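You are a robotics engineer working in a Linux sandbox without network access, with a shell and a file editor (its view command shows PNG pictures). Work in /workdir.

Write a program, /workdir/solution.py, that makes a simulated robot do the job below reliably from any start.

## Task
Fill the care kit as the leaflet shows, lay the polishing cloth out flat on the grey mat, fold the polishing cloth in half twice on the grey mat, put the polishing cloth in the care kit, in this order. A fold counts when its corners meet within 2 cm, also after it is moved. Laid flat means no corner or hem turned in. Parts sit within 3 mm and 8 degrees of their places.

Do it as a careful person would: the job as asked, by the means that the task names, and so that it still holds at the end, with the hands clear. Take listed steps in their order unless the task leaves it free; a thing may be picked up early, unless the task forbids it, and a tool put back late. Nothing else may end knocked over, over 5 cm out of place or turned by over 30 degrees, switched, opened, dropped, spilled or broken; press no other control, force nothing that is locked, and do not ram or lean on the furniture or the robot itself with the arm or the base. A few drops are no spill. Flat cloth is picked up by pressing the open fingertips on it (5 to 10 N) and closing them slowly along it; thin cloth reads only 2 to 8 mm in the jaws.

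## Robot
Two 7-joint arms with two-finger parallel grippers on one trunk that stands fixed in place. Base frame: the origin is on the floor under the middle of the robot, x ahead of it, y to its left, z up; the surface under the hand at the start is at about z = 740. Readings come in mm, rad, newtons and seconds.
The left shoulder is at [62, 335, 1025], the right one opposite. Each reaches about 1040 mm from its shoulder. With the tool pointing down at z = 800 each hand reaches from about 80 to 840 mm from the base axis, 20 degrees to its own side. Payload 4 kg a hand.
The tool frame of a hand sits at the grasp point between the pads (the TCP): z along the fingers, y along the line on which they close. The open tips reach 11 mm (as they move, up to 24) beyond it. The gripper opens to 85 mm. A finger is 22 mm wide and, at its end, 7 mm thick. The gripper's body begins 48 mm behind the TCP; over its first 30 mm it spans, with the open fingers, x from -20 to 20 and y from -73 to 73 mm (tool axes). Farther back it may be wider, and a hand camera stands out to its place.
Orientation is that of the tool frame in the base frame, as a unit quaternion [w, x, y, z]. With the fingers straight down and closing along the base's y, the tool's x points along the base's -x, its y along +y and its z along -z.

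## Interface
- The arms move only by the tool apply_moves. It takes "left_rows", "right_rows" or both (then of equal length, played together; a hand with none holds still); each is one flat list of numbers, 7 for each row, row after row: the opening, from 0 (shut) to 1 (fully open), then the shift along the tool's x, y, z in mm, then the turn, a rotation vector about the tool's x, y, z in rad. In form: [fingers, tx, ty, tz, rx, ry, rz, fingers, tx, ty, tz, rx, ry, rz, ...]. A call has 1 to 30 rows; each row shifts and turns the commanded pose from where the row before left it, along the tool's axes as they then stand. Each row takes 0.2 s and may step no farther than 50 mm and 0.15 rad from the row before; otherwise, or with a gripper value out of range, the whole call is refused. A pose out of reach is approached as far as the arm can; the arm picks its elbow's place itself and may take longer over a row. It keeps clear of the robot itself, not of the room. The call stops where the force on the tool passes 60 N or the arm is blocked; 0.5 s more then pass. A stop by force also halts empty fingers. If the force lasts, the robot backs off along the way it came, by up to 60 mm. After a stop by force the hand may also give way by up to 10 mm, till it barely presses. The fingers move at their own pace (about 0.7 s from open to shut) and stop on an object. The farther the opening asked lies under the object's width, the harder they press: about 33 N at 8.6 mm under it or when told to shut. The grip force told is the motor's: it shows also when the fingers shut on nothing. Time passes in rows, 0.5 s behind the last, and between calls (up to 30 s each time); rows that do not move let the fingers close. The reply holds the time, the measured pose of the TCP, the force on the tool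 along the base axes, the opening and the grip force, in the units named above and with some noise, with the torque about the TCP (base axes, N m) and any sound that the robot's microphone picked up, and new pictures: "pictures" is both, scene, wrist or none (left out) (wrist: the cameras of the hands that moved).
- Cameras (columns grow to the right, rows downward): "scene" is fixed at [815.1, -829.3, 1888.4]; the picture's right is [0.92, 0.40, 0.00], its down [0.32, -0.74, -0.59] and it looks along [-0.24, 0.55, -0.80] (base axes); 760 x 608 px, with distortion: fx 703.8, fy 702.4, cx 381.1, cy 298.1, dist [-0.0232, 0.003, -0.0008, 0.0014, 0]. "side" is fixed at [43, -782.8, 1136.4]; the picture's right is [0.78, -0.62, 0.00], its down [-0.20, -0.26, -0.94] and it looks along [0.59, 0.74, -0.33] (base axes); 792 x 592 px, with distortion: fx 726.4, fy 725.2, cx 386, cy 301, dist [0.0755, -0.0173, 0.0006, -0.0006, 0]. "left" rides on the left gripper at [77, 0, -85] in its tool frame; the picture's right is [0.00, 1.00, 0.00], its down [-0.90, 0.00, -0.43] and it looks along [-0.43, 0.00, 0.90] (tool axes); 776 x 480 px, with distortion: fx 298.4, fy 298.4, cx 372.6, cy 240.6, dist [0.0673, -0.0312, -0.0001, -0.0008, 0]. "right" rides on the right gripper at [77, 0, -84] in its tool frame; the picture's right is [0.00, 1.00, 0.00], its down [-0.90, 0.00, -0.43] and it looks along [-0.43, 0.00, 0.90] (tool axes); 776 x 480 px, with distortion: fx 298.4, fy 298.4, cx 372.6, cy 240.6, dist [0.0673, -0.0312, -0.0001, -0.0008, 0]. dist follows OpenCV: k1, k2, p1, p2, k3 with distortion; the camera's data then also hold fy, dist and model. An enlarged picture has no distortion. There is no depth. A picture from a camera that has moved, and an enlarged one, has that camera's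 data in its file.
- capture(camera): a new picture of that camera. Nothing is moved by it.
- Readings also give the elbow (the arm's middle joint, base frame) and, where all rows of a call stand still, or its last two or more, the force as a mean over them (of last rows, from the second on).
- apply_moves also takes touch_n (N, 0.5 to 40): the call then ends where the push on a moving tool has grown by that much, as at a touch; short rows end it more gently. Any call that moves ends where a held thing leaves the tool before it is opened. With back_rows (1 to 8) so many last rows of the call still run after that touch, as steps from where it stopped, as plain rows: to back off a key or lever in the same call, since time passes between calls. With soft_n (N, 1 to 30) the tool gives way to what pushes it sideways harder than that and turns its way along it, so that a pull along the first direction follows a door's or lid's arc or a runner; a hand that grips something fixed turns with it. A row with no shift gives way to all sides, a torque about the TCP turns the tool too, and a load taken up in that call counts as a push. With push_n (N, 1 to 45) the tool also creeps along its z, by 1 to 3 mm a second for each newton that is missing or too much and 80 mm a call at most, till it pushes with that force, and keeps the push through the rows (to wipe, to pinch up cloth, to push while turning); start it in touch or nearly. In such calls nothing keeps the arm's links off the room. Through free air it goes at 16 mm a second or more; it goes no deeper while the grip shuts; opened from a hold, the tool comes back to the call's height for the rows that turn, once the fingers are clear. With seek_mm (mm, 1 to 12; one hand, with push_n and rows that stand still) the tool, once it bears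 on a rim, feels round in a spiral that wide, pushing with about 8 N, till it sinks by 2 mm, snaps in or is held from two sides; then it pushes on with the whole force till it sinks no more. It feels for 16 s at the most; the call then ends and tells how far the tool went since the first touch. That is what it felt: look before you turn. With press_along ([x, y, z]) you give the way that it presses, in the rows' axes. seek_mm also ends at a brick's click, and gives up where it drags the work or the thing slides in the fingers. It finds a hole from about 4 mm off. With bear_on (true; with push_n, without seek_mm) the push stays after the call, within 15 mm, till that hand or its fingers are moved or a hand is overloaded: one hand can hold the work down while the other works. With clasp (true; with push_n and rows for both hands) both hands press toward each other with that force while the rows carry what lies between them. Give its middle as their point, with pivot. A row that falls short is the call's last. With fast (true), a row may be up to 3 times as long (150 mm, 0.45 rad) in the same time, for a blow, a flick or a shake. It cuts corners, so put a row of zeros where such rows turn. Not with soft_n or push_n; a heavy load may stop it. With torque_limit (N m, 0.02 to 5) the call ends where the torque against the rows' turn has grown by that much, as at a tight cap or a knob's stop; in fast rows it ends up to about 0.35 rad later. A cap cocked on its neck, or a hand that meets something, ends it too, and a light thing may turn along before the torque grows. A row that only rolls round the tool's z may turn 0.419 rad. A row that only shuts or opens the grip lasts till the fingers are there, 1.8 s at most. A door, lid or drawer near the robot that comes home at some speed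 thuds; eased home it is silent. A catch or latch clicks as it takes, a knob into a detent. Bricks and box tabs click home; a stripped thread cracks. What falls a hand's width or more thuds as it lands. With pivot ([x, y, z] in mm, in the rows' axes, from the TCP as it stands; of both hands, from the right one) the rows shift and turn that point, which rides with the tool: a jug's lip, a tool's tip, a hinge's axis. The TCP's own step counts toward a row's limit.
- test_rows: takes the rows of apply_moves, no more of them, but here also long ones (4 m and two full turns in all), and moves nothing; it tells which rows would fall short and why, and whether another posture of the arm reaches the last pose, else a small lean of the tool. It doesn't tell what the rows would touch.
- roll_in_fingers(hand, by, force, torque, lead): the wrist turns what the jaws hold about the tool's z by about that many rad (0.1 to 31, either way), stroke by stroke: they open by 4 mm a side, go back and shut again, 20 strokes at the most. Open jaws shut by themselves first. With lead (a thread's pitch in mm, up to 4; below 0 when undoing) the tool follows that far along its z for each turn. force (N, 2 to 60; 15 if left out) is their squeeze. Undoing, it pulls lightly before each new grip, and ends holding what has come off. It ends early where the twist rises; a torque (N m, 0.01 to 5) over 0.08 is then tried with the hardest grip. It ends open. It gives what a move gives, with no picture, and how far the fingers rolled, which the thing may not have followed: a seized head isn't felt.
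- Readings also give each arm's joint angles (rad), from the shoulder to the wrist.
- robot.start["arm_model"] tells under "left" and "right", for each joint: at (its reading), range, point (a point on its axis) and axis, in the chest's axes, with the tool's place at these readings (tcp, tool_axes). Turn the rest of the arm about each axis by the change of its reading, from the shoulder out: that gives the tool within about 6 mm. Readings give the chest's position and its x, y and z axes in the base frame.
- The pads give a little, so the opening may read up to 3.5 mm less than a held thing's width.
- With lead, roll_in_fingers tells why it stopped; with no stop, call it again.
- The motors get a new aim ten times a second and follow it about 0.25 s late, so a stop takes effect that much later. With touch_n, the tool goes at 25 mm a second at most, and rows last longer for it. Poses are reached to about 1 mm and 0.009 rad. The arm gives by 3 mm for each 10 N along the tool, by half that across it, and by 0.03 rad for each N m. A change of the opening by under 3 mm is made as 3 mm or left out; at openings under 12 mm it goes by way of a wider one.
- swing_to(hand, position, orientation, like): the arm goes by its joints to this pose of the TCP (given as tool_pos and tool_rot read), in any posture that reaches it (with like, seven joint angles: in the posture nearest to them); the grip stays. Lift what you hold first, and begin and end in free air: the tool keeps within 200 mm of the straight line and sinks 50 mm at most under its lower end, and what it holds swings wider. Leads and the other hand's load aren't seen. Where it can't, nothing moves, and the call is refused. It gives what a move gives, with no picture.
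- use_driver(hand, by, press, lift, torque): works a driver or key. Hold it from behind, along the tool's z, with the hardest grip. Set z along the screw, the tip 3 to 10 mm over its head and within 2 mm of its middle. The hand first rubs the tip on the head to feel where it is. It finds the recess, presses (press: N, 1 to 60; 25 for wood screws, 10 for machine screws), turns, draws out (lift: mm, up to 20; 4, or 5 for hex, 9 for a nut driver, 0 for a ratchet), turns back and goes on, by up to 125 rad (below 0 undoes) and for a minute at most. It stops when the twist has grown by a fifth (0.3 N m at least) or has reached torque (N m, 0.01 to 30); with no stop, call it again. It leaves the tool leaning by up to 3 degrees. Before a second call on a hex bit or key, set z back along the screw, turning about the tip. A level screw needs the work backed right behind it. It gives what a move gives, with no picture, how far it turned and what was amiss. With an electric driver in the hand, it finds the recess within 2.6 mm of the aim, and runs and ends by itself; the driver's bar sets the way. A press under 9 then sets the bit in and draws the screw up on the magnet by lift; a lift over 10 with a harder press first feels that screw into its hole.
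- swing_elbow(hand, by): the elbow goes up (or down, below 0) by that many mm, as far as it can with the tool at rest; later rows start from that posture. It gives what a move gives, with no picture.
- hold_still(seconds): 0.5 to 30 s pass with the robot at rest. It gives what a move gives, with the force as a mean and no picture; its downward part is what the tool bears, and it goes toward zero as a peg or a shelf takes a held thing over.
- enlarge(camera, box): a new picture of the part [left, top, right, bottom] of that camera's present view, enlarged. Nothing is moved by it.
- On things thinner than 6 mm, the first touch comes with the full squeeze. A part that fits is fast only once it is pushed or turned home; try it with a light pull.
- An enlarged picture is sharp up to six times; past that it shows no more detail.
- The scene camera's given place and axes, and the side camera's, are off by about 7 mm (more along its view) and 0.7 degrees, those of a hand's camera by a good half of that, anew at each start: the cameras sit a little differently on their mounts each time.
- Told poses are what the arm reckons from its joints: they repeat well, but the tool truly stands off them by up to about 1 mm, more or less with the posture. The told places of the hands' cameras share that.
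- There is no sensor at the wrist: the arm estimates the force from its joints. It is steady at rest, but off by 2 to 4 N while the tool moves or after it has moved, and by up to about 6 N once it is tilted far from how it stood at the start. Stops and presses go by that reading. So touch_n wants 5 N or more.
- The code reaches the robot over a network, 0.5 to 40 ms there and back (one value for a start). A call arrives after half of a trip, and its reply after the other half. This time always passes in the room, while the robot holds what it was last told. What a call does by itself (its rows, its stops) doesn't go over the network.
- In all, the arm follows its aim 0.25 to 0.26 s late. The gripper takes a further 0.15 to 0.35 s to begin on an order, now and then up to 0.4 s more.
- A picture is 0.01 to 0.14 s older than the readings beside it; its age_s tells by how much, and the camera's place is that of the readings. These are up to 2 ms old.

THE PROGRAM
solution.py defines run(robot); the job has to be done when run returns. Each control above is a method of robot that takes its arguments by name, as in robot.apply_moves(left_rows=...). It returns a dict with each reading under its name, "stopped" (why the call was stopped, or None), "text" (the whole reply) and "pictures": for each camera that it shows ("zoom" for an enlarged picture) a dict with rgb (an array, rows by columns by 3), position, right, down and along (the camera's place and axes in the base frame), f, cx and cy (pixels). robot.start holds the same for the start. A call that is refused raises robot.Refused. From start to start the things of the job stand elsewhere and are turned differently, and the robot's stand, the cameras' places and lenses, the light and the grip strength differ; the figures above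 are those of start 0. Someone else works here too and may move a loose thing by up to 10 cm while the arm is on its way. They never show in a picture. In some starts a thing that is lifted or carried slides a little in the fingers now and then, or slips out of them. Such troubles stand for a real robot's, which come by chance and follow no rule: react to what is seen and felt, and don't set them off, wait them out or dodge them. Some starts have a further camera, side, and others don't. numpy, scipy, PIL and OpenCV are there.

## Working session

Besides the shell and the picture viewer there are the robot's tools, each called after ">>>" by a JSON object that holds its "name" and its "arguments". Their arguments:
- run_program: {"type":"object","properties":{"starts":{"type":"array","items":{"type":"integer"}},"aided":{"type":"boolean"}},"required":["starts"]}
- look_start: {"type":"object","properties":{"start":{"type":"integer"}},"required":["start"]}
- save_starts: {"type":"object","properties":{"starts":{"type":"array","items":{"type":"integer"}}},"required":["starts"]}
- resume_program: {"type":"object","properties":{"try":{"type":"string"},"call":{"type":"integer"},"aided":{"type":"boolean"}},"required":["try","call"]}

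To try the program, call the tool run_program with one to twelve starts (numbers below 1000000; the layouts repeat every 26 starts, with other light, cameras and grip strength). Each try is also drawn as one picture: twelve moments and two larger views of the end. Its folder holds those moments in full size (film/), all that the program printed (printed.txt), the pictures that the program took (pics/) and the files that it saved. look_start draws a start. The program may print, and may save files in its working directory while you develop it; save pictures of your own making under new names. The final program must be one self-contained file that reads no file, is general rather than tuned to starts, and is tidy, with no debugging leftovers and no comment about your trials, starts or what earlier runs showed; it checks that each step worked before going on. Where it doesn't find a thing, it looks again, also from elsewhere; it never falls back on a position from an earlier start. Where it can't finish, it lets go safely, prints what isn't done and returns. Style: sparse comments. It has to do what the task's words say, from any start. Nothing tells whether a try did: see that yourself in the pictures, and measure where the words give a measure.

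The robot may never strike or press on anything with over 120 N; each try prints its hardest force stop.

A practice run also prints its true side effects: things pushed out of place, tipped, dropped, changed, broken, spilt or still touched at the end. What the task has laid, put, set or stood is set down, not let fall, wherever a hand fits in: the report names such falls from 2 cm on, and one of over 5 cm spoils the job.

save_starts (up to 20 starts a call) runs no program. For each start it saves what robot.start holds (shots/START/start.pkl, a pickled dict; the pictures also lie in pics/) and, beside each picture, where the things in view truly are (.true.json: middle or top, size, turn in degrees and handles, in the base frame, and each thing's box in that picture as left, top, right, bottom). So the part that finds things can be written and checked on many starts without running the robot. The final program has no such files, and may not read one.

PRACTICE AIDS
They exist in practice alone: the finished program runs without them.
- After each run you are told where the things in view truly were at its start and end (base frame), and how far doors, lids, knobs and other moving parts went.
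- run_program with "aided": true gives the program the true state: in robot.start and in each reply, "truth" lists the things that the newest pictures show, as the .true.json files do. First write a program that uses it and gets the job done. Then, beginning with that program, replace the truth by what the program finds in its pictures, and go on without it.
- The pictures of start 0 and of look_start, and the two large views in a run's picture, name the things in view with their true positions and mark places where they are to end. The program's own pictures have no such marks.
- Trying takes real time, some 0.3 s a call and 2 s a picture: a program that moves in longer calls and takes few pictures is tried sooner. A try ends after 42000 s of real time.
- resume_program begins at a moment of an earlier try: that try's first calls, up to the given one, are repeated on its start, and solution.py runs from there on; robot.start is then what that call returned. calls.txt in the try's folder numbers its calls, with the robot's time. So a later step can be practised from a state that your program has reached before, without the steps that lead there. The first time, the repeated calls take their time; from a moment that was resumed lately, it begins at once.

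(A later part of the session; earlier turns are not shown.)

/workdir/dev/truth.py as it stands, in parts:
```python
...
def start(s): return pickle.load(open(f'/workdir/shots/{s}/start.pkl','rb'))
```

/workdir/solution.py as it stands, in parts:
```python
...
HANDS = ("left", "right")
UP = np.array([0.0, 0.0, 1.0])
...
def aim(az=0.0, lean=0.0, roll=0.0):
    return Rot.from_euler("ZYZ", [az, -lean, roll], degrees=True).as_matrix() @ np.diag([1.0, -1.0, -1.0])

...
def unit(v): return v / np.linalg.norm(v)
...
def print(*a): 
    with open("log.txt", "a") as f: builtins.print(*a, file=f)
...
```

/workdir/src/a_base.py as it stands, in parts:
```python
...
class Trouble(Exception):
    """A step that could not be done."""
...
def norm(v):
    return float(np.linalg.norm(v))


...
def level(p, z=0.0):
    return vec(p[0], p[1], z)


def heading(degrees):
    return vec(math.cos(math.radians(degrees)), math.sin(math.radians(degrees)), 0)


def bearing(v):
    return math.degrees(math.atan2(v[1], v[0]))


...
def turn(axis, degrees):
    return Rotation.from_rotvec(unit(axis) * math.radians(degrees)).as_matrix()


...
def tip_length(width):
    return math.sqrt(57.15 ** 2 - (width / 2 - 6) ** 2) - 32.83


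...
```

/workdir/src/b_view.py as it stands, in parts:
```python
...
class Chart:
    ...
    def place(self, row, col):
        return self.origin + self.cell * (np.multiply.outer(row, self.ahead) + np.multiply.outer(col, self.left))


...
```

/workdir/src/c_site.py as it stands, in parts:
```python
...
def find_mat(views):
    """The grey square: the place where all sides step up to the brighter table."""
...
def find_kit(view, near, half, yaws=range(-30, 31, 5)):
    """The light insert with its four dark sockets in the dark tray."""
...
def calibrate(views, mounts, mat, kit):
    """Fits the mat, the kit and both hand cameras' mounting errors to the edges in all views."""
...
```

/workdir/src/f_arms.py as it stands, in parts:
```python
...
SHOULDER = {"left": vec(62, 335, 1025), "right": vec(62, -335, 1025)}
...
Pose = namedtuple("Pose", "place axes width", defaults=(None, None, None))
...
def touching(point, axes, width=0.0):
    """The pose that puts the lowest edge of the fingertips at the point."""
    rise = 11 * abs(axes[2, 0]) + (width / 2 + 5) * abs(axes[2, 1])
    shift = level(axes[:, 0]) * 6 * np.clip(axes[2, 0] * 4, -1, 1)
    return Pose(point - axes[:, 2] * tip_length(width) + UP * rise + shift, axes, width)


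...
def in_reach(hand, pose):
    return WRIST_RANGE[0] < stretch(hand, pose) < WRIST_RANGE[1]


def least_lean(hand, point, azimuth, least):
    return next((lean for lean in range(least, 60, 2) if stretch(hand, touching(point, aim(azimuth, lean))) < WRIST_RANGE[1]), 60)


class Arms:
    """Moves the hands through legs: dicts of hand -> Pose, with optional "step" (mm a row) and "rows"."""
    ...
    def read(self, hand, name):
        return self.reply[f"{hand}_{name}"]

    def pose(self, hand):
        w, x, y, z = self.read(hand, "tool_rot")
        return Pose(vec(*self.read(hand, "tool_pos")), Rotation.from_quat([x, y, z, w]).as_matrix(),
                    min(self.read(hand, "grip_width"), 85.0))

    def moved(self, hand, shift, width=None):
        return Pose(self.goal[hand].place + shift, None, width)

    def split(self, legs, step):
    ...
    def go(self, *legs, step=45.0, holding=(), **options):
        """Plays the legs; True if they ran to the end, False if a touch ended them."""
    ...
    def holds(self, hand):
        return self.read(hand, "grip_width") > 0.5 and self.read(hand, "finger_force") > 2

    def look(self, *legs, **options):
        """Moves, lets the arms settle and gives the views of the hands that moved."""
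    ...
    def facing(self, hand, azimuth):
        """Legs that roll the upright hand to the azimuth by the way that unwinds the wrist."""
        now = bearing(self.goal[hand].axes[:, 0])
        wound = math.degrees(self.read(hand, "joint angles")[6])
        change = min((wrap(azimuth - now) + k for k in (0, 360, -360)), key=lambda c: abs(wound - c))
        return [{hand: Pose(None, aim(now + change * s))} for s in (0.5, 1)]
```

```bash
cd /workdir; python3 - <<'EOF'
p='src/f_arms.py'; s=open(p).read()
s=s.replace('wound = math.degrees(self.read(hand, "joint angles")[6])','wound = -SIDE[hand] * math.degrees(self.read(hand, "joint angles")[6])').replace("abs(wound - c)","abs(wound + c)")
open(p,'w').write(s)
EOF
cat > dev/z1.py <<'EOF'
# ---- parts (aided experiment)
Part = namedtuple("Part", "name radius height grip socket")
PARTS = (Part("cleaner bottle", 14, 72, 30, 0), Part("polish tin", 22, 29, 21, 1), Part("black loupe", 16, 34, 21, 2), Part("link tube", 9, 58, 30, 3))
def grasp(part, foot, axes, width):
    return Pose(foot + UP * part.grip - axes[:, 2] * (tip_length(2 * part.radius) - 1), axes, width)
def where(part):
    t = TRUTH[part.name]; return level(t["centre"], t["foot_top_z"][0])
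def take_azimuth(hand, part, foot, others):
    best = None
    radial = bearing(foot - SHOULDER[hand])
    for lean in ((25,) if hand == "right" else (20, 30, 40)):
        for az in radial + np.arange(-90, 91, 10):
            axes = aim(az, lean); pose = grasp(part, foot, axes, 0)
            if not (in_reach(hand, pose) and in_reach(hand, pose._replace(place=pose.place + UP * 90))): continue
            room = 99
            for q, o in others:
                d = level(o - foot); along, across = d @ heading(az), abs(d @ heading(az + 90))
                wide = part.radius + (40 if q.height > part.grip + 25 else 20)
                back = 20 + max(0, q.height - part.grip) * math.tan(math.radians(lean))
                room = min(room, math.hypot(max(0, across - wide), max(0, along - 16, -along - back)) - q.radius)
            score = min(room, 25) - 0.05 * abs(az - radial) - 0.3 * lean
            if best is None or score > best[0]: best = score, axes, room
    return best
def pick(arms, hand, part, axes):
    ahead = unit(level(axes[:, 0])); wide = 2 * part.radius + 16
    foot = where(part); pose = grasp(part, foot, axes, wide)
    high = Pose(level(pose.place - ahead * 75, TABLE + 135), axes, 85)
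    arms.look({hand: Pose(level(arms.goal[hand].place, max(arms.goal[hand].place[2], TABLE + 135)))}, {hand: high}); say(arms, 'lookA', hand)
    for i in range(3):
        foot = where(part); pose = grasp(part, foot, axes, wide)
        arms.look({hand: Pose(level(pose.place - ahead * 15, TABLE + 115), axes, 85)})
        if norm(where(part) - foot) < 4: break
        log('MOVED', part.name, foot, where(part))
    arms.go({hand: pose._replace(place=level(pose.place, TABLE + part.height + 32))}, {hand: pose, "step": 15}, {hand: Pose()}); say(arms, 'down', hand)
    arms.go({hand: Pose(width=2 * part.radius + 3)}, {hand: Pose(width=2 * part.radius - 7), "rows": 2}, {hand: Pose(), "rows": 2}); say(arms, 'shut', hand)
    log('  ', part.name, foot, TRUTH[part.name]['centre'])
def carry(arms, hand, part, foot, axes, height):
    end = grasp(part, level(foot, TABLE + height), axes, None)
    return arms.look({hand: Pose(level(arms.goal[hand].place, end.place[2])), "step": 20}, {hand: end}, step=30, holding=[hand])
def let_go(arms, hand, part):
    arms.go({hand: Pose(width=2 * part.radius + 9), "rows": 2}, {hand: Pose(), "rows": 2}, {hand: arms.moved(hand, UP * 30), "step": 15}, {hand: Pose(level(arms.goal[hand].place, TABLE + 135))})
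def fill(arms, mat, kit):
    todo = list(PARTS); rest = {"left": Pose(mat.at(-150, 400, TABLE + 230), aim(0, 25), 85), "right": Pose(mat.at(-120, -200, TABLE + 220), aim(20, 25), 85)}
    for part in PARTS:
        others = [(q, where(q)) for q in todo if q is not part]
        plan = take_azimuth("right", part, where(part), others)
        if plan is None or plan[2] < 8:
            plan = take_azimuth("left", part, where(part), others); log('left plan', plan[0], plan[2])
            pick(arms, "left", part, plan[1])
            spot = level(mat.at(-130, 170), TABLE)
            C = np.array(TRUTH['polishing cloth']['own_corners'])
            carry(arms, "left", part, spot, aim(0, -math.degrees(math.asin(-plan[1][2, 0]))), 70 if others else 15)
            arms.go({"left": Pose(grasp(part, spot + UP * 8, arms.goal["left"].axes, None).place), "step": 25}, holding=["left"])
            arms.go({"left": arms.moved("left", -UP * 10), "step": 5}, touch_n=6); say(arms, 'set', "left")
            let_go(arms, "left", part); arms.look({"left": rest["left"]}); log('  relay', spot, TRUTH[part.name])
            plan = take_azimuth("right", part, where(part), others)
        else: arms.go({"left": rest["left"]})
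        pick(arms, "right", part, plan[1])
        axes = aim(50 + kit.yaw, 25); x, y, _ = SOCKETS[part.socket]; goal = kit.at(x, y, INSERT_TOP)
        high = 70 if others else 45
        carry(arms, "right", part, kit.at(-70, y), axes, high); log('  held', TRUTH[part.name], arms.goal["right"].place)
        arms.go({"right": grasp(part, kit.at(-70, y, INSERT_TOP + 12), axes, None)}, {"right": grasp(part, goal + UP * 12, axes, None)}, step=20, holding=["right"])
        arms.look({"right": grasp(part, goal + UP * 2.5, axes, None), "step": 6}, holding=["right"]); say(arms, 'over', "right")
        log('  over', goal, TRUTH[part.name]['centre'], TRUTH[part.name]['tilt'])
        arms.go({"right": Pose(), "rows": 8}, push_n=9, seek_mm=4, press_along=[float(v) for v in axes.T @ -UP]); say(arms, 'seek', "right")
        log('  depth', arms.pose("right").place - grasp(part, level(goal, KIT_FLOOR), axes, None).place)
        let_go(arms, "right", part); arms.look({"right": rest["right"]._replace(place=kit.at(-90, 0, TABLE + 150))}); log('  IN', goal, TRUTH[part.name])
        todo.remove(part)
EOF
cat > dev/z2.py <<'EOF'
# ---- cloth (aided experiment)
CLOTH = TABLE + 1
def corners():
    c = TRUTH['polishing cloth']; return np.array([level(p, CLOTH) for p in c['own_corners']])
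def check(arms, mat, tag, *legs):
    arms.look(*legs, {h: Pose(mat.at(-120, SIDE[h] * 110, TABLE + 260), aim(0, 25), 85) for h in HANDS})
    c = TRUTH['polishing cloth']; log('   cloth', tag, c['own_corners'], c['lies_open'], c['top_z']); return corners()
def lifted(poses, height): return {h: p._replace(place=p.place + UP * height) for h, p in poses.items()}
def gather(arms, points, axes, width, *before, press=3.2, tries=2):
    def at(z, w): return {h: touching(p + UP * z, axes[h], w) for h, p in points.items()}
    arms.go(*before, at(14, width))
    closing = [at(-press, w) for w in np.linspace(width, 13, int((width - 13) / 6) + 1)[1:]]
    arms.go(*(at(z, width) for z in (5, 0, -press, -press)), *closing, at(-press * 0.6, 0), at(-press * 0.6, 0)); say(arms, 'gather', *points)
    missed = {h: p for h, p in points.items() if not arms.holds(h)}
    if missed and not tries: raise Trouble("missed")
    if missed: gather(arms, missed, axes, width + 8, {h: touching(p + UP * 14, axes[h]) for h, p in missed.items()}, press=press, tries=tries - 1)
def pull(arms): return (arms.read("right", "contact_force")[1] - arms.read("left", "contact_force")[1]) / 2
def spread(arms, mat, C, width=38):
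    a = bearing(C[2] - C[3]); edge = {"left": a + 30, "right": bearing(C[0] - C[2]) - 64}; tips = {"left": C[3], "right": C[2]}
    points = {h: tips[h] + heading(edge[h]) * (width / 2 + 12.5) + heading(edge[h] - SIDE[h] * 90) * 12 for h in HANDS}
    az = {h: edge[h] + SIDE[h] * 90 for h in HANDS}; axes = {h: aim(az[h], least_lean(h, points[h] + UP * 40, az[h], 10)) for h in HANDS}
    gather(arms, points, axes, width, {h: touching(points[h] + UP * 100, axes[h], width) for h in HANDS})
    def both(x, z, half, lean=20, w=0): return {h: touching(mat.at(x, SIDE[h] * half, TABLE + z), aim(mat.yaw, lean), w) for h in HANDS}
    half = 132 - width
    arms.go({h: arms.moved(h, vec(-10, 0, 40)) for h in HANDS}, both(-70, 220, half - 4), both(-170, 305, half), {**both(-170, 305, half), "rows": 3}, holding=HANDS)
    slack = pull(arms)
    for _ in range(9):
        half += 3; arms.go(both(-170, 305, half), {**both(-170, 305, half), "rows": 2}, holding=HANDS)
        if pull(arms) - slack > 3: break
    log('half', half)
    lean = max(least_lean(h, mat.at(120, SIDE[h] * (half + 25), TABLE + 30), mat.yaw, 20) for h in HANDS)
    arms.go(both(-165, 275, half), both(-60, 170, half), both(40, 70, half), both(95, 16, half, lean), {**both(120, 6, half, lean), "step": 10}, step=35, holding=HANDS)
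    wide = width + 12
    arms.go(*(both(120, z, half, lean) for z in (4, -1.4, -1.4)), *(both(120, -1.4, half + w / 2, lean, w) for w in [*np.linspace(0, wide, 6)[1:], wide, wide]),
            *(both(120, z, half + wide / 2, lean, wide) for z in (4, 13, 31)))
def tug(arms, left, right, outward):
    ends = {"left": left, "right": right}; across = unit(left - right); lack = max(0, 302 - norm(left - right))
    out = np.cross(across, UP) * np.sign(outward)
    points = {h: ends[h] - out * 9 - across * SIDE[h] * 11 for h in HANDS}
    axes = {h: aim(0, least_lean(h, points[h] + out * 15 + UP * 30, 0, 12)) for h in HANDS}
    def both(s, z): return {h: touching(points[h] + (across * SIDE[h] * lack / 2 + out * abs(outward)) * s + UP * z, axes[h]) for h in HANDS}
    arms.go(both(0, 25), {**both(0, -1.8), "step": 9}, both(0, -1.8), {**both(1, -1.8), "rows": 5}, both(1, -1.8), {**both(1, 25), "step": 10})
def lay(arms, grip, length, lead):
    """grip(distance from the end, height, share of the way) gives the poses of both hands."""
    arms.go(grip(length + lead, length + 6, 0), grip(length - 4, length - 24, 0.2), grip(length / 2 + 2, 0.43 * length, 0.55),
            grip(15, 10, 1), {**grip(0, 4, 1), "step": 10}, step=25, holding=HANDS); say(arms, 'laid', *HANDS)
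    def opened(poses): return {h: p._replace(width=14) for h, p in poses.items()}
    arms.go({**opened(grip(0, 8, 1)), "rows": 3}, {**opened(grip(-34, 24, 1)), "step": 12}, opened(grip(-20, 120, 1)))
def fold_once(arms, mat, C, tilts, width=36):
    near, far = (C[0] + C[1]) / 2, (C[2] + C[3]) / 2; way = unit(far - near); az = bearing(way)
    points = {"left": far - way * 9, "right": near + way * 13}; half = norm(points["left"] - points["right"]) / 2
    lean = {"left": least_lean("left", points["left"] + UP * 100, az, 10), "right": 5}; axes = {h: aim(az, lean[h]) for h in HANDS}
    gather(arms, points, axes, width, {h: touching(points[h] + vec(0, SIDE[h] * 100, 140), axes[h], width) for h in HANDS}, {h: touching(points[h] + UP * 60, axes[h], width) for h in HANDS})
    drag = -70; end = vec(mat.x - 50, np.clip(70, mat.y - 5, mat.y + 125), CLOTH)
    def grip(s, z, share):
        return {h: touching(end + heading(drag) * s + heading(drag + 90) * SIDE[h] * half + UP * z,
                            turn(heading(drag - 90), np.interp(share, (0, 1), tilts[h])) @ aim(drag + 90, lean[h])) for h in HANDS}
    arms.go({h: arms.moved(h, UP * 110) for h in HANDS}, grip(182, 150, 0), step=35, holding=HANDS)
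    lay(arms, grip, 132, 50)
    return {"left": arms.moved("left", vec(0, 80, 40)), "right": arms.moved("right", vec(0, -80, 40))}
def abreast(azimuth, tilt):
    return {h: turn(heading(azimuth - 90), tilt) @ aim(azimuth - 90 * SIDE[h], 24 + 2 * SIDE[h]) for h in HANDS}
def pair(centre, azimuth, half, tilt, width=0.0):
    return {h: touching(centre + heading(azimuth + 90) * SIDE[h] * half, axes, width) for h, axes in abreast(azimuth, tilt).items()}
def tilt_range(centre, azimuth, half):
    return [t for t in range(0, 56, 2) if all(in_reach(h, p) for h, p in pair(centre, azimuth, half, t).items())] or [30]
def lay_square(arms, end, azimuth, half, length, lead, most, clearance):
    way = heading(azimuth)
    first = min(tilt_range(end + way * (length + lead) + UP * (length + clearance), azimuth, half))
    last = min(most, max(tilt_range(end - way * 34 + UP * 20, azimuth, half))); log('tilts', first, last)
    def grip(s, z, share): return pair(end + way * s + UP * z, azimuth, half, first + (last - first) * share)
    arms.look(grip(length + lead, length + clearance, 0), step=30, holding=HANDS); snap(arms, end + way * (length + lead) + UP * 70)
    c = TRUTH['polishing cloth']; log('   cloth hang', c['own_corners']); say(arms, 'hang', *HANDS)
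    lay(arms, grip, length, lead)
    return last
def fold_twice(arms, mat, C, width, inset):
    far, near = (C[2] + C[3]) / 2, (C[0] + C[1]) / 2; az = bearing(far - near); left = heading(az + 90); middle = (far + near) / 2
    edge = min((C[0] + C[3]) @ left, (C[1] + C[2]) @ left) / 2 - middle @ left
    points = {"right": middle + left * (edge + inset) + UP, "left": middle + left * 135 + UP}; half = norm(points["left"] - points["right"]) / 2
    log('edge', edge, 'half', half, 'az', az)
    axes = abreast(az, 0)
    gather(arms, points, axes, width, {h: touching(points[h] + UP * 70, axes[h], width) for h in HANDS})
    length = 150 - width / 2; end = vec(np.clip(575, mat.x - 60, mat.x - 20), np.clip(0, mat.y - 90, mat.y + 90), CLOTH)
    arms.look({h: arms.moved(h, UP * 50) for h in HANDS}, step=25, holding=HANDS); say(arms, 'lift', *HANDS)
    arms.go({h: arms.moved(h, UP * (length - 50)) for h in HANDS}, step=35, holding=HANDS)
    tilt = lay_square(arms, end, 0, half, length, 48, 44, 22)
    return end - heading(0) * (width / 2 - 2), half, tilt
def stow(arms, kit, apex, half, tilt, width=36):
    def low(x, z, w): return pair(apex + vec(x + math.cos(math.radians(tilt)) * w / 2, 0, z), 0, half, tilt, w)
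    arms.go(pair(apex + UP * 110, 0, half + 25, tilt, width), low(-18, 40, width), {**low(-18, 0, width), "step": 10}, {**low(12, 0, width), "step": 8},
            {**low(18, 0, 12), "rows": 5}, low(18, 1, 0), low(18, 1, 0)); say(arms, 'scoop', *HANDS)
    arms.go({h: arms.moved(h, vec(50, 0, 170)) for h in HANDS}, step=30, holding=HANDS)
    lay_square(arms, kit.at(-204, 0, KIT_FLOOR + 1), kit.yaw, half, 128, 25, 28, 45)
VAR = {0: (50, 14), 1: (58, 14), 2: (50, 19), 3: (58, 19)}
def cloth(arms, mat, kit):
    v = VAR[startno() % 4]; log(v)
    spread(arms, mat, check(arms, mat, 'start'))
    C = check(arms, mat, 'spread'); tug(arms, C[3], C[2], 12)
    C = check(arms, mat, 'tug')
    if norm(C[0] - C[1]) < 294: tug(arms, C[0], C[1], -3); C = check(arms, mat, 'tug near')
    C = check(arms, mat, 'fold1', fold_once(arms, mat, C, {"left": (25, 42), "right": (0, 32)}))
    found = fold_twice(arms, mat, C, *v); check(arms, mat, 'fold2'); snap(arms, found[0] + vec(70, 0, 0))
    stow(arms, kit, *found)
    arms.look({"left": Pose(mat.at(-100, 50, TABLE + 260), aim(0, 25), 85), "right": Pose(kit.at(-200, 0, TABLE + 180), aim(0, 25), 85)}); snap(arms, kit.at(-120, 0))
    c = TRUTH['polishing cloth']; log('   cloth kit', c['own_corners'], c['lies_open'], c['top_z'])
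def survey(arms):
    arms.go({h: Pose(level(arms.goal[h].place, TABLE + 320)) for h in HANDS}, *({**a, **b} for a, b in zip(*(arms.facing(h, 0) for h in HANDS))))
    views = arms.look({h: Pose(vec(480, SIDE[h] * 230, TABLE + 340), aim(0, 32), 85) for h in HANDS})
    mat = find_mat(list(views.values())); kit = find_kit(views["right"], vec(700, -300, 0), (250, 250)); views = list(views.items())
    for az, y in ((-60, 40), (60, -20)):
        views += arms.look({"right": Pose(kit.at(-110, y, TABLE + 150), aim(az, 25)), "left": Pose(mat.at(-110, 200 + az, TABLE + 230), aim(-az, 25))}).items()
    mat, kit, e = calibrate(views, arms.mounts, mat, kit); log('cal', mat, kit, e, arms.mounts, TRUTH['grey mat_top']['top'])
    return mat, kit
def run(robot):
    robot = Spy(robot); arms = Arms(robot); mat, kit = survey(arms); mode = MODES.get(startno(), 'pc')
    try:
        if 'p' in mode: fill(arms, mat, kit)
        if 'c' in mode: cloth(arms, mat, kit)
    except Trouble as e:
        log('TROUBLE', repr(e)); say(arms, 'trouble', *HANDS); arms.go({h: Pose() for h in HANDS}, pictures='both'); log(TRUTH)
EOF
cat > dev/spy.py <<'EOF'
# ---- development only
import os, pickle, time
TRUTH = {}
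np.set_printoptions(precision=1, suppress=True, linewidth=200)
def log(*a):
    with open("log.txt", "a") as f: print(*a, file=f)
def startno(): return int(re.search(r"start(\d+)", os.getcwd())[1])
def say(arms, tag, *hands):
    r = arms.reply
    log(f"[{arms.robot.n}] t={r['t']} {tag}", *[f"| {h[0]} p={r[h+'_tool_pos']} F={r[h+'_contact_force']} w={r[h+'_grip_width']} gf={r[h+'_finger_force']}" for h in hands])
def snap(arms, centre, half=170):
    c = arms.robot.start['pictures'].get('side')
    if c is None: return
    d = centre - c["position"]; z = d @ c["along"]; u, v = c["cx"] + c["f"] * d @ c["right"] / z, c["cy"] + c["f"] * d @ c["down"] / z
    k = half * c["f"] / z; H, W = c["rgb"].shape[:2]
    try: arms.robot.enlarge(camera='side', box=[int(max(0, u - k)), int(max(0, v - k * .78)), int(min(W, u + k)), int(min(H, v + k * .78))])
    except Exception as e: log('snap', e)
class Spy:
    def __init__(self, robot): self.robot, self.start, self.n, self.Refused = robot, robot.start, 0, robot.Refused; self.note(robot.start, 'start')
    def note(self, r, name):
        for t in r.get("truth") or []: TRUTH[t["name"] + ("_top" if "top" in t else "")] = t
        extra = [l[:260] for l in r["text"].split("\n") if not l.startswith(("left_", "right_", "chest", "t:")) and "joints allow" not in l and l.strip() and name not in ('start', 'enlarge', 'capture')]
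        if extra: log(f"    <{self.n}>", *extra)
        if r.get("pictures") and name != 'enlarge':
            slim = {k: v for k, v in r.items() if k != 'pictures'}
            slim['pictures'] = {c: {k: v for k, v in p.items() if k != 'rgb'} for c, p in r['pictures'].items()}
            pickle.dump((slim, dict(TRUTH)), open(f"r{self.n:03d}.pkl", "wb"))
    def __getattr__(self, name):
        def call(**kw):
            r = getattr(self.robot, name)(**kw); self.n += 1; self.note(r, name); return r
        return call
EOF
(cat src/[a-f]_*.py dev/spy.py dev/z1.py dev/z2.py; echo "MODES={0:'c',1:'c',7:'c',14:'c',19:'c',11:'c',2:'p',3:'p',5:'p',6:'p'}") > solution.py; python3 -c "import solution"
```

```text
(no output)
```

>>> {"name": "run_program", "arguments": {"starts": [0,1,7,14,19,11,2,3,5,6], "aided": true}}

```text
start 0: the program ran to its end; ended at 131 s after 40 calls; force stops 0; side effects: none; picture: runs/018_start0/film.png
truly, at the start (base frame, mm): link tube middle [605.0, 358.0, 769.0], turned -48.0 degrees; cleaner bottle middle [671.0, 206.0, 776.0], turned 177.0 degrees; polish tin middle [589.0, 259.0, 754.0], turned 154.0 degrees; black loupe middle [766.0, 289.0, 757.0], turned -10.0 degrees; polishing cloth middle [627.0, -71.0, 748.0], its own corners [[506.0, -50.0, 741.0], [457.0, -130.0, 749.0], [724.0, -157.0, 741.0], [728.0, 84.0, 742.0]], 44% lying open; grey mat top [615.0, -60.0, 740.0], turned -90.0 degrees; care kit top [557.0, -382.0, 745.0], turned -90.0 degrees; care kit middle [595.0, -382.0, 753.0], turned -90.0 degrees; care kit leaflet middle [884.0, -69.0, 873.0], turned -89.0 degrees
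truly, at the end (base frame, mm): link tube middle [605.0, 358.0, 769.0], turned -48.0 degrees; cleaner bottle middle [671.0, 209.0, 776.0], turned 170.0 degrees; polish tin middle [589.0, 259.0, 754.0], turned 154.0 degrees; black loupe middle [766.0, 289.0, 757.0], turned -10.0 degrees; polishing cloth middle [558.0, -384.0, 749.0], its own corners [[634.0, -459.0, 746.0], [624.0, -459.0, 746.0], [624.0, -456.0, 748.0], [634.0, -447.0, 750.0]], 26% lying open; grey mat top [615.0, -60.0, 740.0], turned -90.0 degrees; care kit top [557.0, -382.0, 745.0], turned -90.0 degrees; care kit middle [595.0, -382.0, 753.0], turned -90.0 degrees; steel clamp nut middle [478.0, -744.0, 755.0], turned -90.0 degrees; care kit leaflet middle [884.0, -69.0, 873.0], turned -89.0 degrees; tool rest middle [545.0, -766.0, 765.0], turned -90.0 degrees; clamp board middle [512.0, -766.0, 753.0], turned -90.0 degrees; brass bearing cap middle [618.0, -770.0, 752.0], turned -90.0 degrees; steel clamp nut middle [478.0, -788.0, 755.0], turned -90.0 degrees

start 1: the program ran to its end; ended at 119 s after 39 calls; force stops 0; side effects: ck cloth is still touched; picture: runs/018_start1/film.png
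truly, at the start (base frame, mm): link tube middle [663.0, 289.0, 769.0], turned 45.0 degrees; cleaner bottle middle [741.0, 306.0, 776.0], turned 0.0 degrees; polish tin middle [769.0, 427.0, 754.0], turned 79.0 degrees; black loupe middle [667.0, 229.0, 757.0], turned 131.0 degrees; polishing cloth middle [710.0, -27.0, 748.0], its own corners [[600.0, 24.0, 741.0], [531.0, -37.0, 748.0], [783.0, -134.0, 741.0], [853.0, 94.0, 741.0]], 44% lying open; grey mat top [715.0, -10.0, 740.0], turned -90.0 degrees; care kit top [657.0, -332.0, 745.0], turned -90.0 degrees
truly, at the end (base frame, mm): link tube middle [663.0, 289.0, 769.0], turned 45.0 degrees; cleaner bottle middle [741.0, 306.0, 776.0], turned 0.0 degrees; polish tin middle [769.0, 427.0, 754.0], turned 79.0 degrees; black loupe middle [667.0, 229.0, 757.0], turned 131.0 degrees; polishing cloth middle [675.0, -300.0, 755.0], its own corners [[774.0, -224.0, 768.0], [742.0, -387.0, 746.0], [745.0, -389.0, 748.0], [766.0, -235.0, 759.0]], 30% lying open; grey mat top [715.0, -10.0, 740.0], turned -90.0 degrees; care kit top [657.0, -332.0, 745.0], turned -90.0 degrees; care kit middle [695.0, -332.0, 753.0], turned -90.0 degrees; clamp board middle [612.0, -716.0, 753.0], turned -90.0 degrees; tool rest middle [645.0, -716.0, 765.0], turned -90.0 degrees; brass bearing cap middle [718.0, -720.0, 752.0], turned -90.0 degrees; brass bearing cap middle [718.0, -776.0, 752.0], turned -90.0 degrees; headstock middle [790.0, -748.0, 769.0], turned -90.0 degrees; pulley spindle middle [650.0, -840.0, 774.0], turned -90.0 degrees

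start 7: the program ran to its end; ended at 137 s after 42 calls; force stops 0; side effects: none; picture: runs/018_start7/film.png
truly, at the start (base frame, mm): link tube middle [718.0, 203.0, 769.0], turned 174.0 degrees; cleaner bottle middle [400.0, 178.0, 776.0], turned 180.0 degrees; polish tin middle [541.0, 337.0, 754.0], turned -51.0 degrees; black loupe middle [557.0, 218.0, 757.0], turned 67.0 degrees; polishing cloth middle [546.0, -59.0, 748.0], its own corners [[426.0, -30.0, 741.0], [374.0, -103.0, 742.0], [635.0, -151.0, 741.0], [660.0, 88.0, 742.0]], 44% lying open; grey mat top [565.0, -60.0, 740.0], turned -90.0 degrees; care kit top [507.0, -382.0, 745.0], turned -90.0 degrees; care kit middle [545.0, -382.0, 753.0], turned -90.0 degrees
truly, at the end (base frame, mm): link tube middle [718.0, 203.0, 769.0], turned 174.0 degrees; cleaner bottle middle [400.0, 178.0, 776.0], turned 180.0 degrees; polish tin middle [541.0, 337.0, 754.0], turned -51.0 degrees; black loupe middle [557.0, 218.0, 757.0], turned 67.0 degrees; polishing cloth middle [506.0, -391.0, 749.0], its own corners [[574.0, -481.0, 746.0], [566.0, -478.0, 746.0], [577.0, -449.0, 758.0], [583.0, -447.0, 749.0]], 26% lying open; grey mat top [565.0, -60.0, 740.0], turned -90.0 degrees; care kit top [507.0, -382.0, 745.0], turned -90.0 degrees; care kit middle [545.0, -382.0, 753.0], turned -90.0 degrees; steel clamp nut middle [428.0, -744.0, 755.0], turned -90.0 degrees; tool rest middle [495.0, -766.0, 765.0], turned -90.0 degrees; care kit leaflet middle [848.0, -254.0, 873.0], turned -87.0 degrees; clamp board middle [462.0, -766.0, 753.0], turned -90.0 degrees; brass bearing cap middle [568.0, -770.0, 752.0], turned -90.0 degrees; steel clamp nut middle [428.0, -788.0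, 755.0], turned -90.0 degrees

start 14: the program ran to its end; ended at 123 s after 39 calls; force stops 0; side effects: none; picture: runs/018_start14/film.png
truly, at the start (base frame, mm): link tube middle [388.0, 343.0, 769.0], turned 60.0 degrees; cleaner bottle middle [617.0, 380.0, 776.0], turned 22.0 degrees; polish tin middle [444.0, 495.0, 754.0], turned 142.0 degrees; black loupe middle [621.0, 303.0, 757.0], turned -77.0 degrees; polishing cloth middle [592.0, 107.0, 748.0], its own corners [[471.0, 107.0, 741.0], [433.0, 33.0, 742.0], [697.0, 27.0, 742.0], [673.0, 272.0, 743.0]], 44% lying open; grey mat top [565.0, 90.0, 740.0], turned -90.0 degrees; care kit top [507.0, -232.0, 745.0], turned -90.0 degrees; care kit middle [545.0, -232.0, 753.0], turned -90.0 degrees
truly, at the end (base frame, mm): link tube middle [388.0, 343.0, 769.0], turned 60.0 degrees; cleaner bottle middle [617.0, 380.0, 776.0], turned 22.0 degrees; polish tin middle [444.0, 495.0, 754.0], turned 142.0 degrees; black loupe middle [621.0, 303.0, 757.0], turned -77.0 degrees; polishing cloth middle [518.0, -213.0, 755.0], its own corners [[617.0, -190.0, 746.0], [587.0, -287.0, 747.0], [588.0, -287.0, 749.0], [603.0, -194.0, 749.0]], 28% lying open; grey mat top [565.0, 90.0, 740.0], turned -90.0 degrees; care kit top [507.0, -232.0, 745.0], turned -90.0 degrees; care kit middle [545.0, -232.0, 753.0], turned -90.0 degrees; steel clamp nut middle [428.0, -594.0, 755.0], turned -90.0 degrees; tool rest middle [495.0, -616.0, 765.0], turned -90.0 degrees; care kit leaflet middle [842.0, -79.0, 873.0], turned -93.0 degrees; clamp board middle [462.0, -616.0, 753.0], turned -90.0 degrees; brass bearing cap middle [568.0, -620.0, 752.0], turned -90.0 degrees; steel clamp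 nut middle [428.0, -638.0, 755.0], turned -90.0 degrees

start 19: the program ran to its end; ended at 117 s after 41 calls; force stops 0; side effects: none; picture: runs/018_start19/film.png
truly, at the start (base frame, mm): link tube middle [679.0, 487.0, 769.0], turned -84.0 degrees; cleaner bottle middle [479.0, 480.0, 776.0], turned 174.0 degrees; polish tin middle [703.0, 408.0, 754.0], turned 132.0 degrees; black loupe middle [498.0, 306.0, 757.0], turned 138.0 degrees; polishing cloth middle [687.0, 155.0, 747.0], its own corners [[565.0, 168.0, 741.0], [521.0, 91.0, 744.0], [788.0, 74.0, 741.0], [782.0, 315.0, 742.0]], 44% lying open; grey mat top [665.0, 90.0, 740.0], turned -90.0 degrees; care kit top [607.0, -232.0, 745.0], turned -90.0 degrees; care kit middle [645.0, -232.0, 753.0], turned -90.0 degrees
truly, at the end (base frame, mm): link tube middle [679.0, 487.0, 769.0], turned -84.0 degrees; cleaner bottle middle [479.0, 480.0, 776.0], turned 174.0 degrees; polish tin middle [703.0, 408.0, 754.0], turned 132.0 degrees; black loupe middle [498.0, 306.0, 757.0], turned 138.0 degrees; polishing cloth middle [615.0, -233.0, 748.0], its own corners [[706.0, -288.0, 746.0], [692.0, -299.0, 749.0], [682.0, -309.0, 750.0], [688.0, -296.0, 749.0]], 28% lying open; grey mat top [665.0, 90.0, 740.0], turned -90.0 degrees; care kit top [607.0, -232.0, 745.0], turned -90.0 degrees; care kit middle [645.0, -232.0, 753.0], turned -90.0 degrees; steel clamp nut middle [528.0, -594.0, 755.0], turned -90.0 degrees; tool rest middle [595.0, -616.0, 765.0], turned -90.0 degrees; clamp board middle [562.0, -616.0, 753.0], turned -90.0 degrees; care kit leaflet middle [953.0, 16.0, 873.0], turned -93.0 degrees; brass bearing cap middle [668.0, -620.0, 752.0], turned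 -90.0 degrees; steel clamp nut middle [528.0, -638.0, 755.0], turned -90.0 degrees

start 11: the program ran to its end; ended at 135 s after 42 calls; force stops 0; side effects: none; picture: runs/018_start11/film.png
truly, at the start (base frame, mm): link tube middle [680.0, 305.0, 769.0], turned 121.0 degrees; cleaner bottle middle [550.0, 344.0, 776.0], turned -97.0 degrees; polish tin middle [574.0, 265.0, 754.0], turned -179.0 degrees; black loupe middle [710.0, 255.0, 757.0], turned -129.0 degrees; polishing cloth middle [709.0, 42.0, 748.0], its own corners [[589.0, 17.0, 741.0], [571.0, -70.0, 742.0], [826.0, -7.0, 741.0], [750.0, 224.0, 742.0]], 44% lying open; grey mat top [665.0, 40.0, 740.0], turned -90.0 degrees; care kit top [607.0, -282.0, 745.0], turned -90.0 degrees; care kit middle [645.0, -282.0, 753.0], turned -90.0 degrees
truly, at the end (base frame, mm): link tube middle [680.0, 305.0, 769.0], turned 121.0 degrees; cleaner bottle middle [550.0, 344.0, 776.0], turned -97.0 degrees; polish tin middle [574.0, 265.0, 754.0], turned -179.0 degrees; black loupe middle [710.0, 255.0, 757.0], turned -129.0 degrees; polishing cloth middle [617.0, -265.0, 757.0], its own corners [[699.0, -270.0, 747.0], [674.0, -327.0, 748.0], [678.0, -355.0, 752.0], [688.0, -245.0, 749.0]], 25% lying open; grey mat top [665.0, 40.0, 740.0], turned -90.0 degrees; care kit top [607.0, -282.0, 745.0], turned -90.0 degrees; care kit middle [645.0, -282.0, 753.0], turned -90.0 degrees; steel clamp nut middle [528.0, -644.0, 755.0], turned -90.0 degrees; tool rest middle [595.0, -666.0, 765.0], turned -90.0 degrees; clamp board middle [562.0, -666.0, 753.0], turned -90.0 degrees; brass bearing cap middle [668.0, -670.0, 752.0], turned -90.0 degrees; steel clamp nut middle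 [528.0, -688.0, 755.0], turned -90.0 degrees

start 2: the program ran to its end; ended at 199 s after 73 calls; force stops 0; side effects: none; picture: runs/018_start2/film.png
truly, at the start (base frame, mm): link tube middle [605.0, 343.0, 769.0], turned -121.0 degrees; cleaner bottle middle [523.0, 251.0, 776.0], turned -161.0 degrees; polish tin middle [660.0, 263.0, 754.0], turned 72.0 degrees; black loupe middle [743.0, 316.0, 757.0], turned -96.0 degrees; polishing cloth middle [665.0, 26.0, 748.0], its own corners [[545.0, 4.0, 741.0], [524.0, -85.0, 748.0], [785.0, -22.0, 741.0], [710.0, 206.0, 742.0]], 44% lying open; grey mat top [665.0, -10.0, 740.0], turned -90.0 degrees; care kit top [607.0, -332.0, 745.0], turned -90.0 degrees; care kit middle [645.0, -332.0, 753.0], turned -90.0 degrees
truly, at the end (base frame, mm): link tube middle [753.0, -418.0, 774.0], turned -119.0 degrees; cleaner bottle middle [755.0, -250.0, 781.0], turned -156.0 degrees; polish tin middle [770.0, -285.0, 773.0], turned 90.0 degrees; black loupe middle [754.0, -367.0, 762.0], turned -90.0 degrees; polishing cloth middle [665.0, 26.0, 748.0], its own corners [[545.0, 4.0, 741.0], [524.0, -85.0, 748.0], [785.0, -22.0, 741.0], [710.0, 206.0, 742.0]], 44% lying open; grey mat top [665.0, -10.0, 740.0], turned -90.0 degrees; care kit top [604.0, -333.0, 745.0], turned -90.0 degrees; care kit middle [642.0, -333.0, 753.0], turned -90.0 degrees; tool rest middle [595.0, -716.0, 765.0], turned -90.0 degrees; steel clamp nut middle [528.0, -694.0, 755.0], turned -90.0 degrees; brass bearing cap middle [668.0, -720.0, 752.0], turned -90.0 degrees; clamp board middle [562.0, -716.0, 753.0], turned -90.0 degrees

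start 3: the program ran to its end; ended at 225 s after 80 calls; force stops 0; side effects: none; picture: runs/018_start3/film.png
truly, at the start (base frame, mm): link tube middle [771.0, 270.0, 769.0], turned -60.0 degrees; cleaner bottle middle [721.0, 241.0, 776.0], turned 149.0 degrees; polish tin middle [671.0, 306.0, 754.0], turned 82.0 degrees; black loupe middle [607.0, 369.0, 757.0], turned 38.0 degrees; polishing cloth middle [703.0, 17.0, 748.0], its own corners [[582.0, 40.0, 741.0], [531.0, -36.0, 749.0], [797.0, -73.0, 741.0], [809.0, 169.0, 742.0]], 44% lying open; grey mat top [715.0, -10.0, 740.0], turned -90.0 degrees; care kit top [657.0, -332.0, 745.0], turned -90.0 degrees; care kit middle [695.0, -332.0, 753.0], turned -90.0 degrees
truly, at the end (base frame, mm): link tube middle [804.0, -412.0, 774.0], turned -50.0 degrees; cleaner bottle middle [804.0, -246.0, 781.0], turned 125.0 degrees; polish tin middle [803.0, -296.0, 767.0], turned 91.0 degrees; black loupe middle [806.0, -361.0, 768.0], turned 43.0 degrees; polishing cloth middle [703.0, 17.0, 748.0], its own corners [[582.0, 40.0, 741.0], [531.0, -36.0, 749.0], [797.0, -73.0, 741.0], [809.0, 169.0, 742.0]], 44% lying open; grey mat top [715.0, -10.0, 740.0], turned -90.0 degrees; care kit top [654.0, -328.0, 745.0], turned -90.0 degrees; care kit middle [692.0, -328.0, 753.0], turned -90.0 degrees; brass bearing cap middle [718.0, -720.0, 752.0], turned -90.0 degrees; clamp board middle [612.0, -716.0, 753.0], turned -90.0 degrees; care kit leaflet middle [972.0, 6.0, 873.0], turned -92.0 degrees

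start 5: the program ran to its end; ended at 169 s after 60 calls; force stops 0; side effects: none; picture: runs/018_start5/film.png
truly, at the start (base frame, mm): link tube middle [484.0, 324.0, 769.0], turned -56.0 degrees; cleaner bottle middle [427.0, 252.0, 776.0], turned -24.0 degrees; polish tin middle [663.0, 262.0, 754.0], turned -157.0 degrees; black loupe middle [620.0, 413.0, 757.0], turned 21.0 degrees; polishing cloth middle [605.0, 37.0, 748.0], its own corners [[484.0, 49.0, 741.0], [439.0, -30.0, 748.0], [709.0, -43.0, 741.0], [699.0, 198.0, 742.0]], 44% lying open; grey mat top [615.0, 40.0, 740.0], turned -90.0 degrees; care kit top [557.0, -282.0, 745.0], turned -90.0 degrees; care kit middle [595.0, -282.0, 753.0], turned -90.0 degrees
truly, at the end (base frame, mm): link tube middle [548.0, 220.0, 749.0], turned -61.0 degrees; cleaner bottle middle [715.0, -195.0, 781.0], turned -30.0 degrees; polish tin middle [717.0, -250.0, 759.0], turned -149.0 degrees; black loupe middle [721.0, -310.0, 768.0], turned 18.0 degrees; polishing cloth middle [605.0, 37.0, 748.0], its own corners [[484.0, 49.0, 741.0], [439.0, -30.0, 748.0], [709.0, -43.0, 741.0], [699.0, 198.0, 742.0]], 44% lying open; grey mat top [615.0, 40.0, 740.0], turned -90.0 degrees; care kit top [565.0, -276.0, 745.0], turned -90.0 degrees; care kit leaflet middle [895.0, -41.0, 873.0], turned -83.0 degrees; care kit middle [603.0, -277.0, 753.0], turned -90.0 degrees

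start 6: the program ran to its end; ended at 177 s after 64 calls; force stops 0; side effects: none; picture: runs/018_start6/film.png
truly, at the start (base frame, mm): link tube middle [772.0, 351.0, 769.0], turned 83.0 degrees; cleaner bottle middle [702.0, 399.0, 776.0], turned -2.0 degrees; polish tin middle [556.0, 255.0, 754.0], turned -10.0 degrees; black loupe middle [458.0, 287.0, 757.0], turned -9.0 degrees; polishing cloth middle [657.0, 15.0, 747.0], its own corners [[539.0, -15.0, 741.0], [522.0, -103.0, 745.0], [781.0, -24.0, 741.0], [693.0, 198.0, 741.0]], 44% lying open; grey mat top [615.0, -10.0, 740.0], turned -90.0 degrees; care kit top [557.0, -332.0, 745.0], turned -90.0 degrees; care kit middle [595.0, -332.0, 753.0], turned -90.0 degrees; care kit leaflet middle [911.0, -109.0, 873.0], turned -96.0 degrees
truly, at the end (base frame, mm): link tube middle [707.0, -414.0, 774.0], turned 82.0 degrees; cleaner bottle middle [707.0, -248.0, 781.0], turned -6.0 degrees; polish tin middle [706.0, -304.0, 759.0], turned -8.0 degrees; black loupe middle [707.0, -364.0, 762.0], turned -19.0 degrees; polishing cloth middle [657.0, 15.0, 747.0], its own corners [[539.0, -15.0, 741.0], [522.0, -103.0, 745.0], [781.0, -24.0, 741.0], [693.0, 198.0, 741.0]], 44% lying open; grey mat top [615.0, -10.0, 740.0], turned -90.0 degrees; care kit top [557.0, -330.0, 745.0], turned -90.0 degrees; care kit middle [595.0, -330.0, 753.0], turned -90.0 degrees; care kit leaflet middle [911.0, -109.0, 873.0], turned -96.0 degrees; tool rest middle [545.0, -716.0, 765.0], turned -90.0 degrees; steel clamp nut middle [478.0, -694.0, 755.0], turned -90.0 degrees; brass bearing cap middle [618.0, -720.0, 752.0], turned -90.0 degrees; clamp board middle [512.0, -716.0, 753.0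], turned -90.0 degrees
```

```bash
cd /workdir; grep -v -e lookA -e ' down ' runs/018_start2/log.txt | sed 's/\.0\([],]\)/\1/g; s/, /,/g; s/"size.*//; s/.box.*//' | cut -c1-250 | head -60
```

```text
cal Frame(x=np.float64(664.8150434062114),y=np.float64(-10.590927523509539),yaw=np.float64(0.07317516188298688)) Frame(x=np.float64(756.7618816431032),y=np.float64(-331.38115203920853),yaw=np.float64(0.12128298843803516)) 0.09900637709650091 {'left':
[9] t=26.3 shut | r p=[517.1,243.4,790.7] F=[1,-0.7,2.8] w=27.6 gf=20.6
   cleaner bottle [523. 251. 740.] [523,251,776]
  held {'name': 'cleaner bottle','centre': [686,-251,847],'size': [28,28,72],'yaw': -163,'tilt': 0,'foot_top_z': [811,883]} [ 680.4 -257.4  860.6]
[12] t=34.3 over | r p=[751.2,-257.6,814.1] F=[0.4,1.1,1.2] w=27.6 gf=20.8
  over [ 756.6 -249.9  760. ] [757,-251,800] 0
    <13> the right tool went since the first touch: [-0.8,0,-0.9]
[13] t=52.4 seek | r p=[750.8,-256.9,794.6] F=[3.7,-3.7,8.4] w=27.6 gf=20.6
  depth [ 0.4  0.4 -1. ]
  IN [ 756.6 -249.9  760. ] {'name': 'cleaner bottle','centre': [758,-251,781],'size': [28,28,72],'yaw': -164,'tilt': 0,'foot_top_z': [745,817]}
left plan 18.5 33.37748426185376
[19] t=63.6 shut | l p=[653.7,265.4,781.7] F=[-0.8,1.1,2.3] w=43.9 gf=19.6
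   polish tin [660. 263. 740.] [660,264,755]
    <22> stopped in row 2 (left hand): the force on the tool changed by as much as was asked; the commanded pose now lies on the row's line,as far along as the tool got
[22] t=68.8 set | l p=[527.8,159.9,781.7] F=[-0.3,2.2,1.6] w=43.9 gf=19.8
  relay [534.6 159.2 740. ] {'name': 'polish tin','centre': [534,160,754],'size': [44,44,29],'yaw': 89,'tilt': 0,'foot_top_z': [740,769]}
[28] t=81.3 shut | r p=[513.7,151.5,777] F=[-0.2,0.3,1.3] w=42.4 gf=19.2
   polish tin [534. 160. 740.] [529,168,755]
  held {'name': 'polish tin','centre': [693,-294,823],'size': [44,44,29],'yaw': 93,'tilt': 0,'foot_top_z': [808,837]} [ 681.  -312.7  850.1]
[31] t=89.3 over | r p=[748.5,-309,796.8] F=[1.6,-0.6,0.1] w=42.4 gf=19.4
  over [ 756.7 -305.7  760. ] [762,-292,774] 0
    <32> the right tool went since the first touch: [1.6,-4.6,-10.4] stopped in row 8 (right hand): the held thing left the tool; the commanded pose is now the measured one
    <33> the right tool went since the first touch: [4.2,5.3,-5.1] stopped in row 1 (right hand): it sank and bears again,or is held from two sides; the commanded pose is now the measured one
[33] t=113.8 seek | r p=[755.7,-307.3,778.9] F=[0.4,-0.4,2.4] w=36.8 gf=0.2
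  depth [ 4.7  5.2 -6.2]
  IN [ 756.7 -305.7  760. ] {'name': 'polish tin','centre': [771,-284,773],'size': [44,44,29],'yaw': 90,'tilt': 0,'foot_top_z': [759,788]}
left plan 19.0 96.23243275663876
[39] t=124.2 shut | l p=[735,316.3,781.6] F=[0,2.6,1.2] w=27.2 gf=17.5
   black loupe [743. 316. 740.] [743,317,757]
[42] t=129.6 set | l p=[527.4,158.7,781.5] F=[-3.1,1.7,3.3] w=27.2 gf=17.1
  relay [534.6 159.2 740. ] {'name': 'black loupe','centre': [535,159,757],'size': [32,32,34],'yaw': -95,'tilt': 0,'foot_top_z': [740,774]}
[48] t=142.5 shut | r p=[530.5,152.5,780.9] F=[1,-0.4,0.5] w=27.2 gf=17.7
   black loupe [535. 159. 740.] [536,158,757]
  held {'name': 'black loupe','centre': [685,-367,827],'size': [32,32,34],'yaw': -90,'tilt': 0,'foot_top_z': [810,844]} [ 680.8 -372.8  851.3]
[51] t=150.7 over | r p=[750.1,-373.2,803.1] F=[0.7,0,0.5] w=27.2 gf=17.8
  over [ 756.8 -365.4  760. ] [756,-367,779] 0
    <52> the right tool went since the first touch: [0.2,0.1,-13.3] stopped in row 8 (right hand): it sank and bears again,or is held from two sides; the commanded pose is now the measured one
[52] t=153.6 seek | r p=[750.2,-372.9,786] F=[1,0.8,1.4] w=27.2 gf=17.7
  depth [-0.6 -0.2 -0.3]
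  IN [ 756.8 -365.4  760. ] {'name': 'black loupe','centre': [756,-367,762],'size': [32,32,34],'yaw': -90,'tilt': 0,'foot_top_z': [745,779]}
left plan 19.0 99
[58] t=164.4 shut | l p=[596.2,342.5,790.9] F=[0.1,1,0.8] w=17.6 gf=19.0
   link tube [605. 343. 740.] [605,343,770]
[61] t=168.4 set | l p=[525.9,159.4,790.1] F=[0.6,-0.3,5.1] w=17.6 gf=19.5
  relay [534.6 159.2 740. ] {'name': 'link tube','centre': [535,160,769],'size': [18,18,58],'yaw': -122,'tilt': 0,'foot_top_z': [740,798]}
[67] t=180.9 shut | r p=[527.6,152.8,791.1] F=[0,-1,1.3] w=17.6 gf=19.6
   link tube [535. 160. 740.] [535,160,769]
  held {'name': 'link tube','centre': [687,-416,811],'size': [18,18,58],'yaw': -119,'tilt': 0,'foot_top_z': [782,840]} [ 680.6 -422.9  836.1]
[70] t=188.9 over | r p=[750.3,-422.3,812.9] F=[0.6,1.5,-0.5] w=17.6 gf=19.7
  over [ 756.9 -415.2  760. ] [757,-415,789] 0
    <71> the right tool went since the first touch: [-4.4,-3,-14] stopped in row 8 (right hand): it sank and bears again,or is held from two sides; the commanded pose is now the measured one
[71] t=195.2 seek | r p=[746.6,-425.4,798.1] F=[1,-1.4,2.5] w=17.6 gf=19.4
  depth [-4.  -2.7  2. ]
  IN [ 756.9 -415.2  760. ] {'name': 'link tube','centre': [753,-418,774],'size': [18,18,58],'yaw': -119,'tilt': 0,'foot_top_z': [745,803]}
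```

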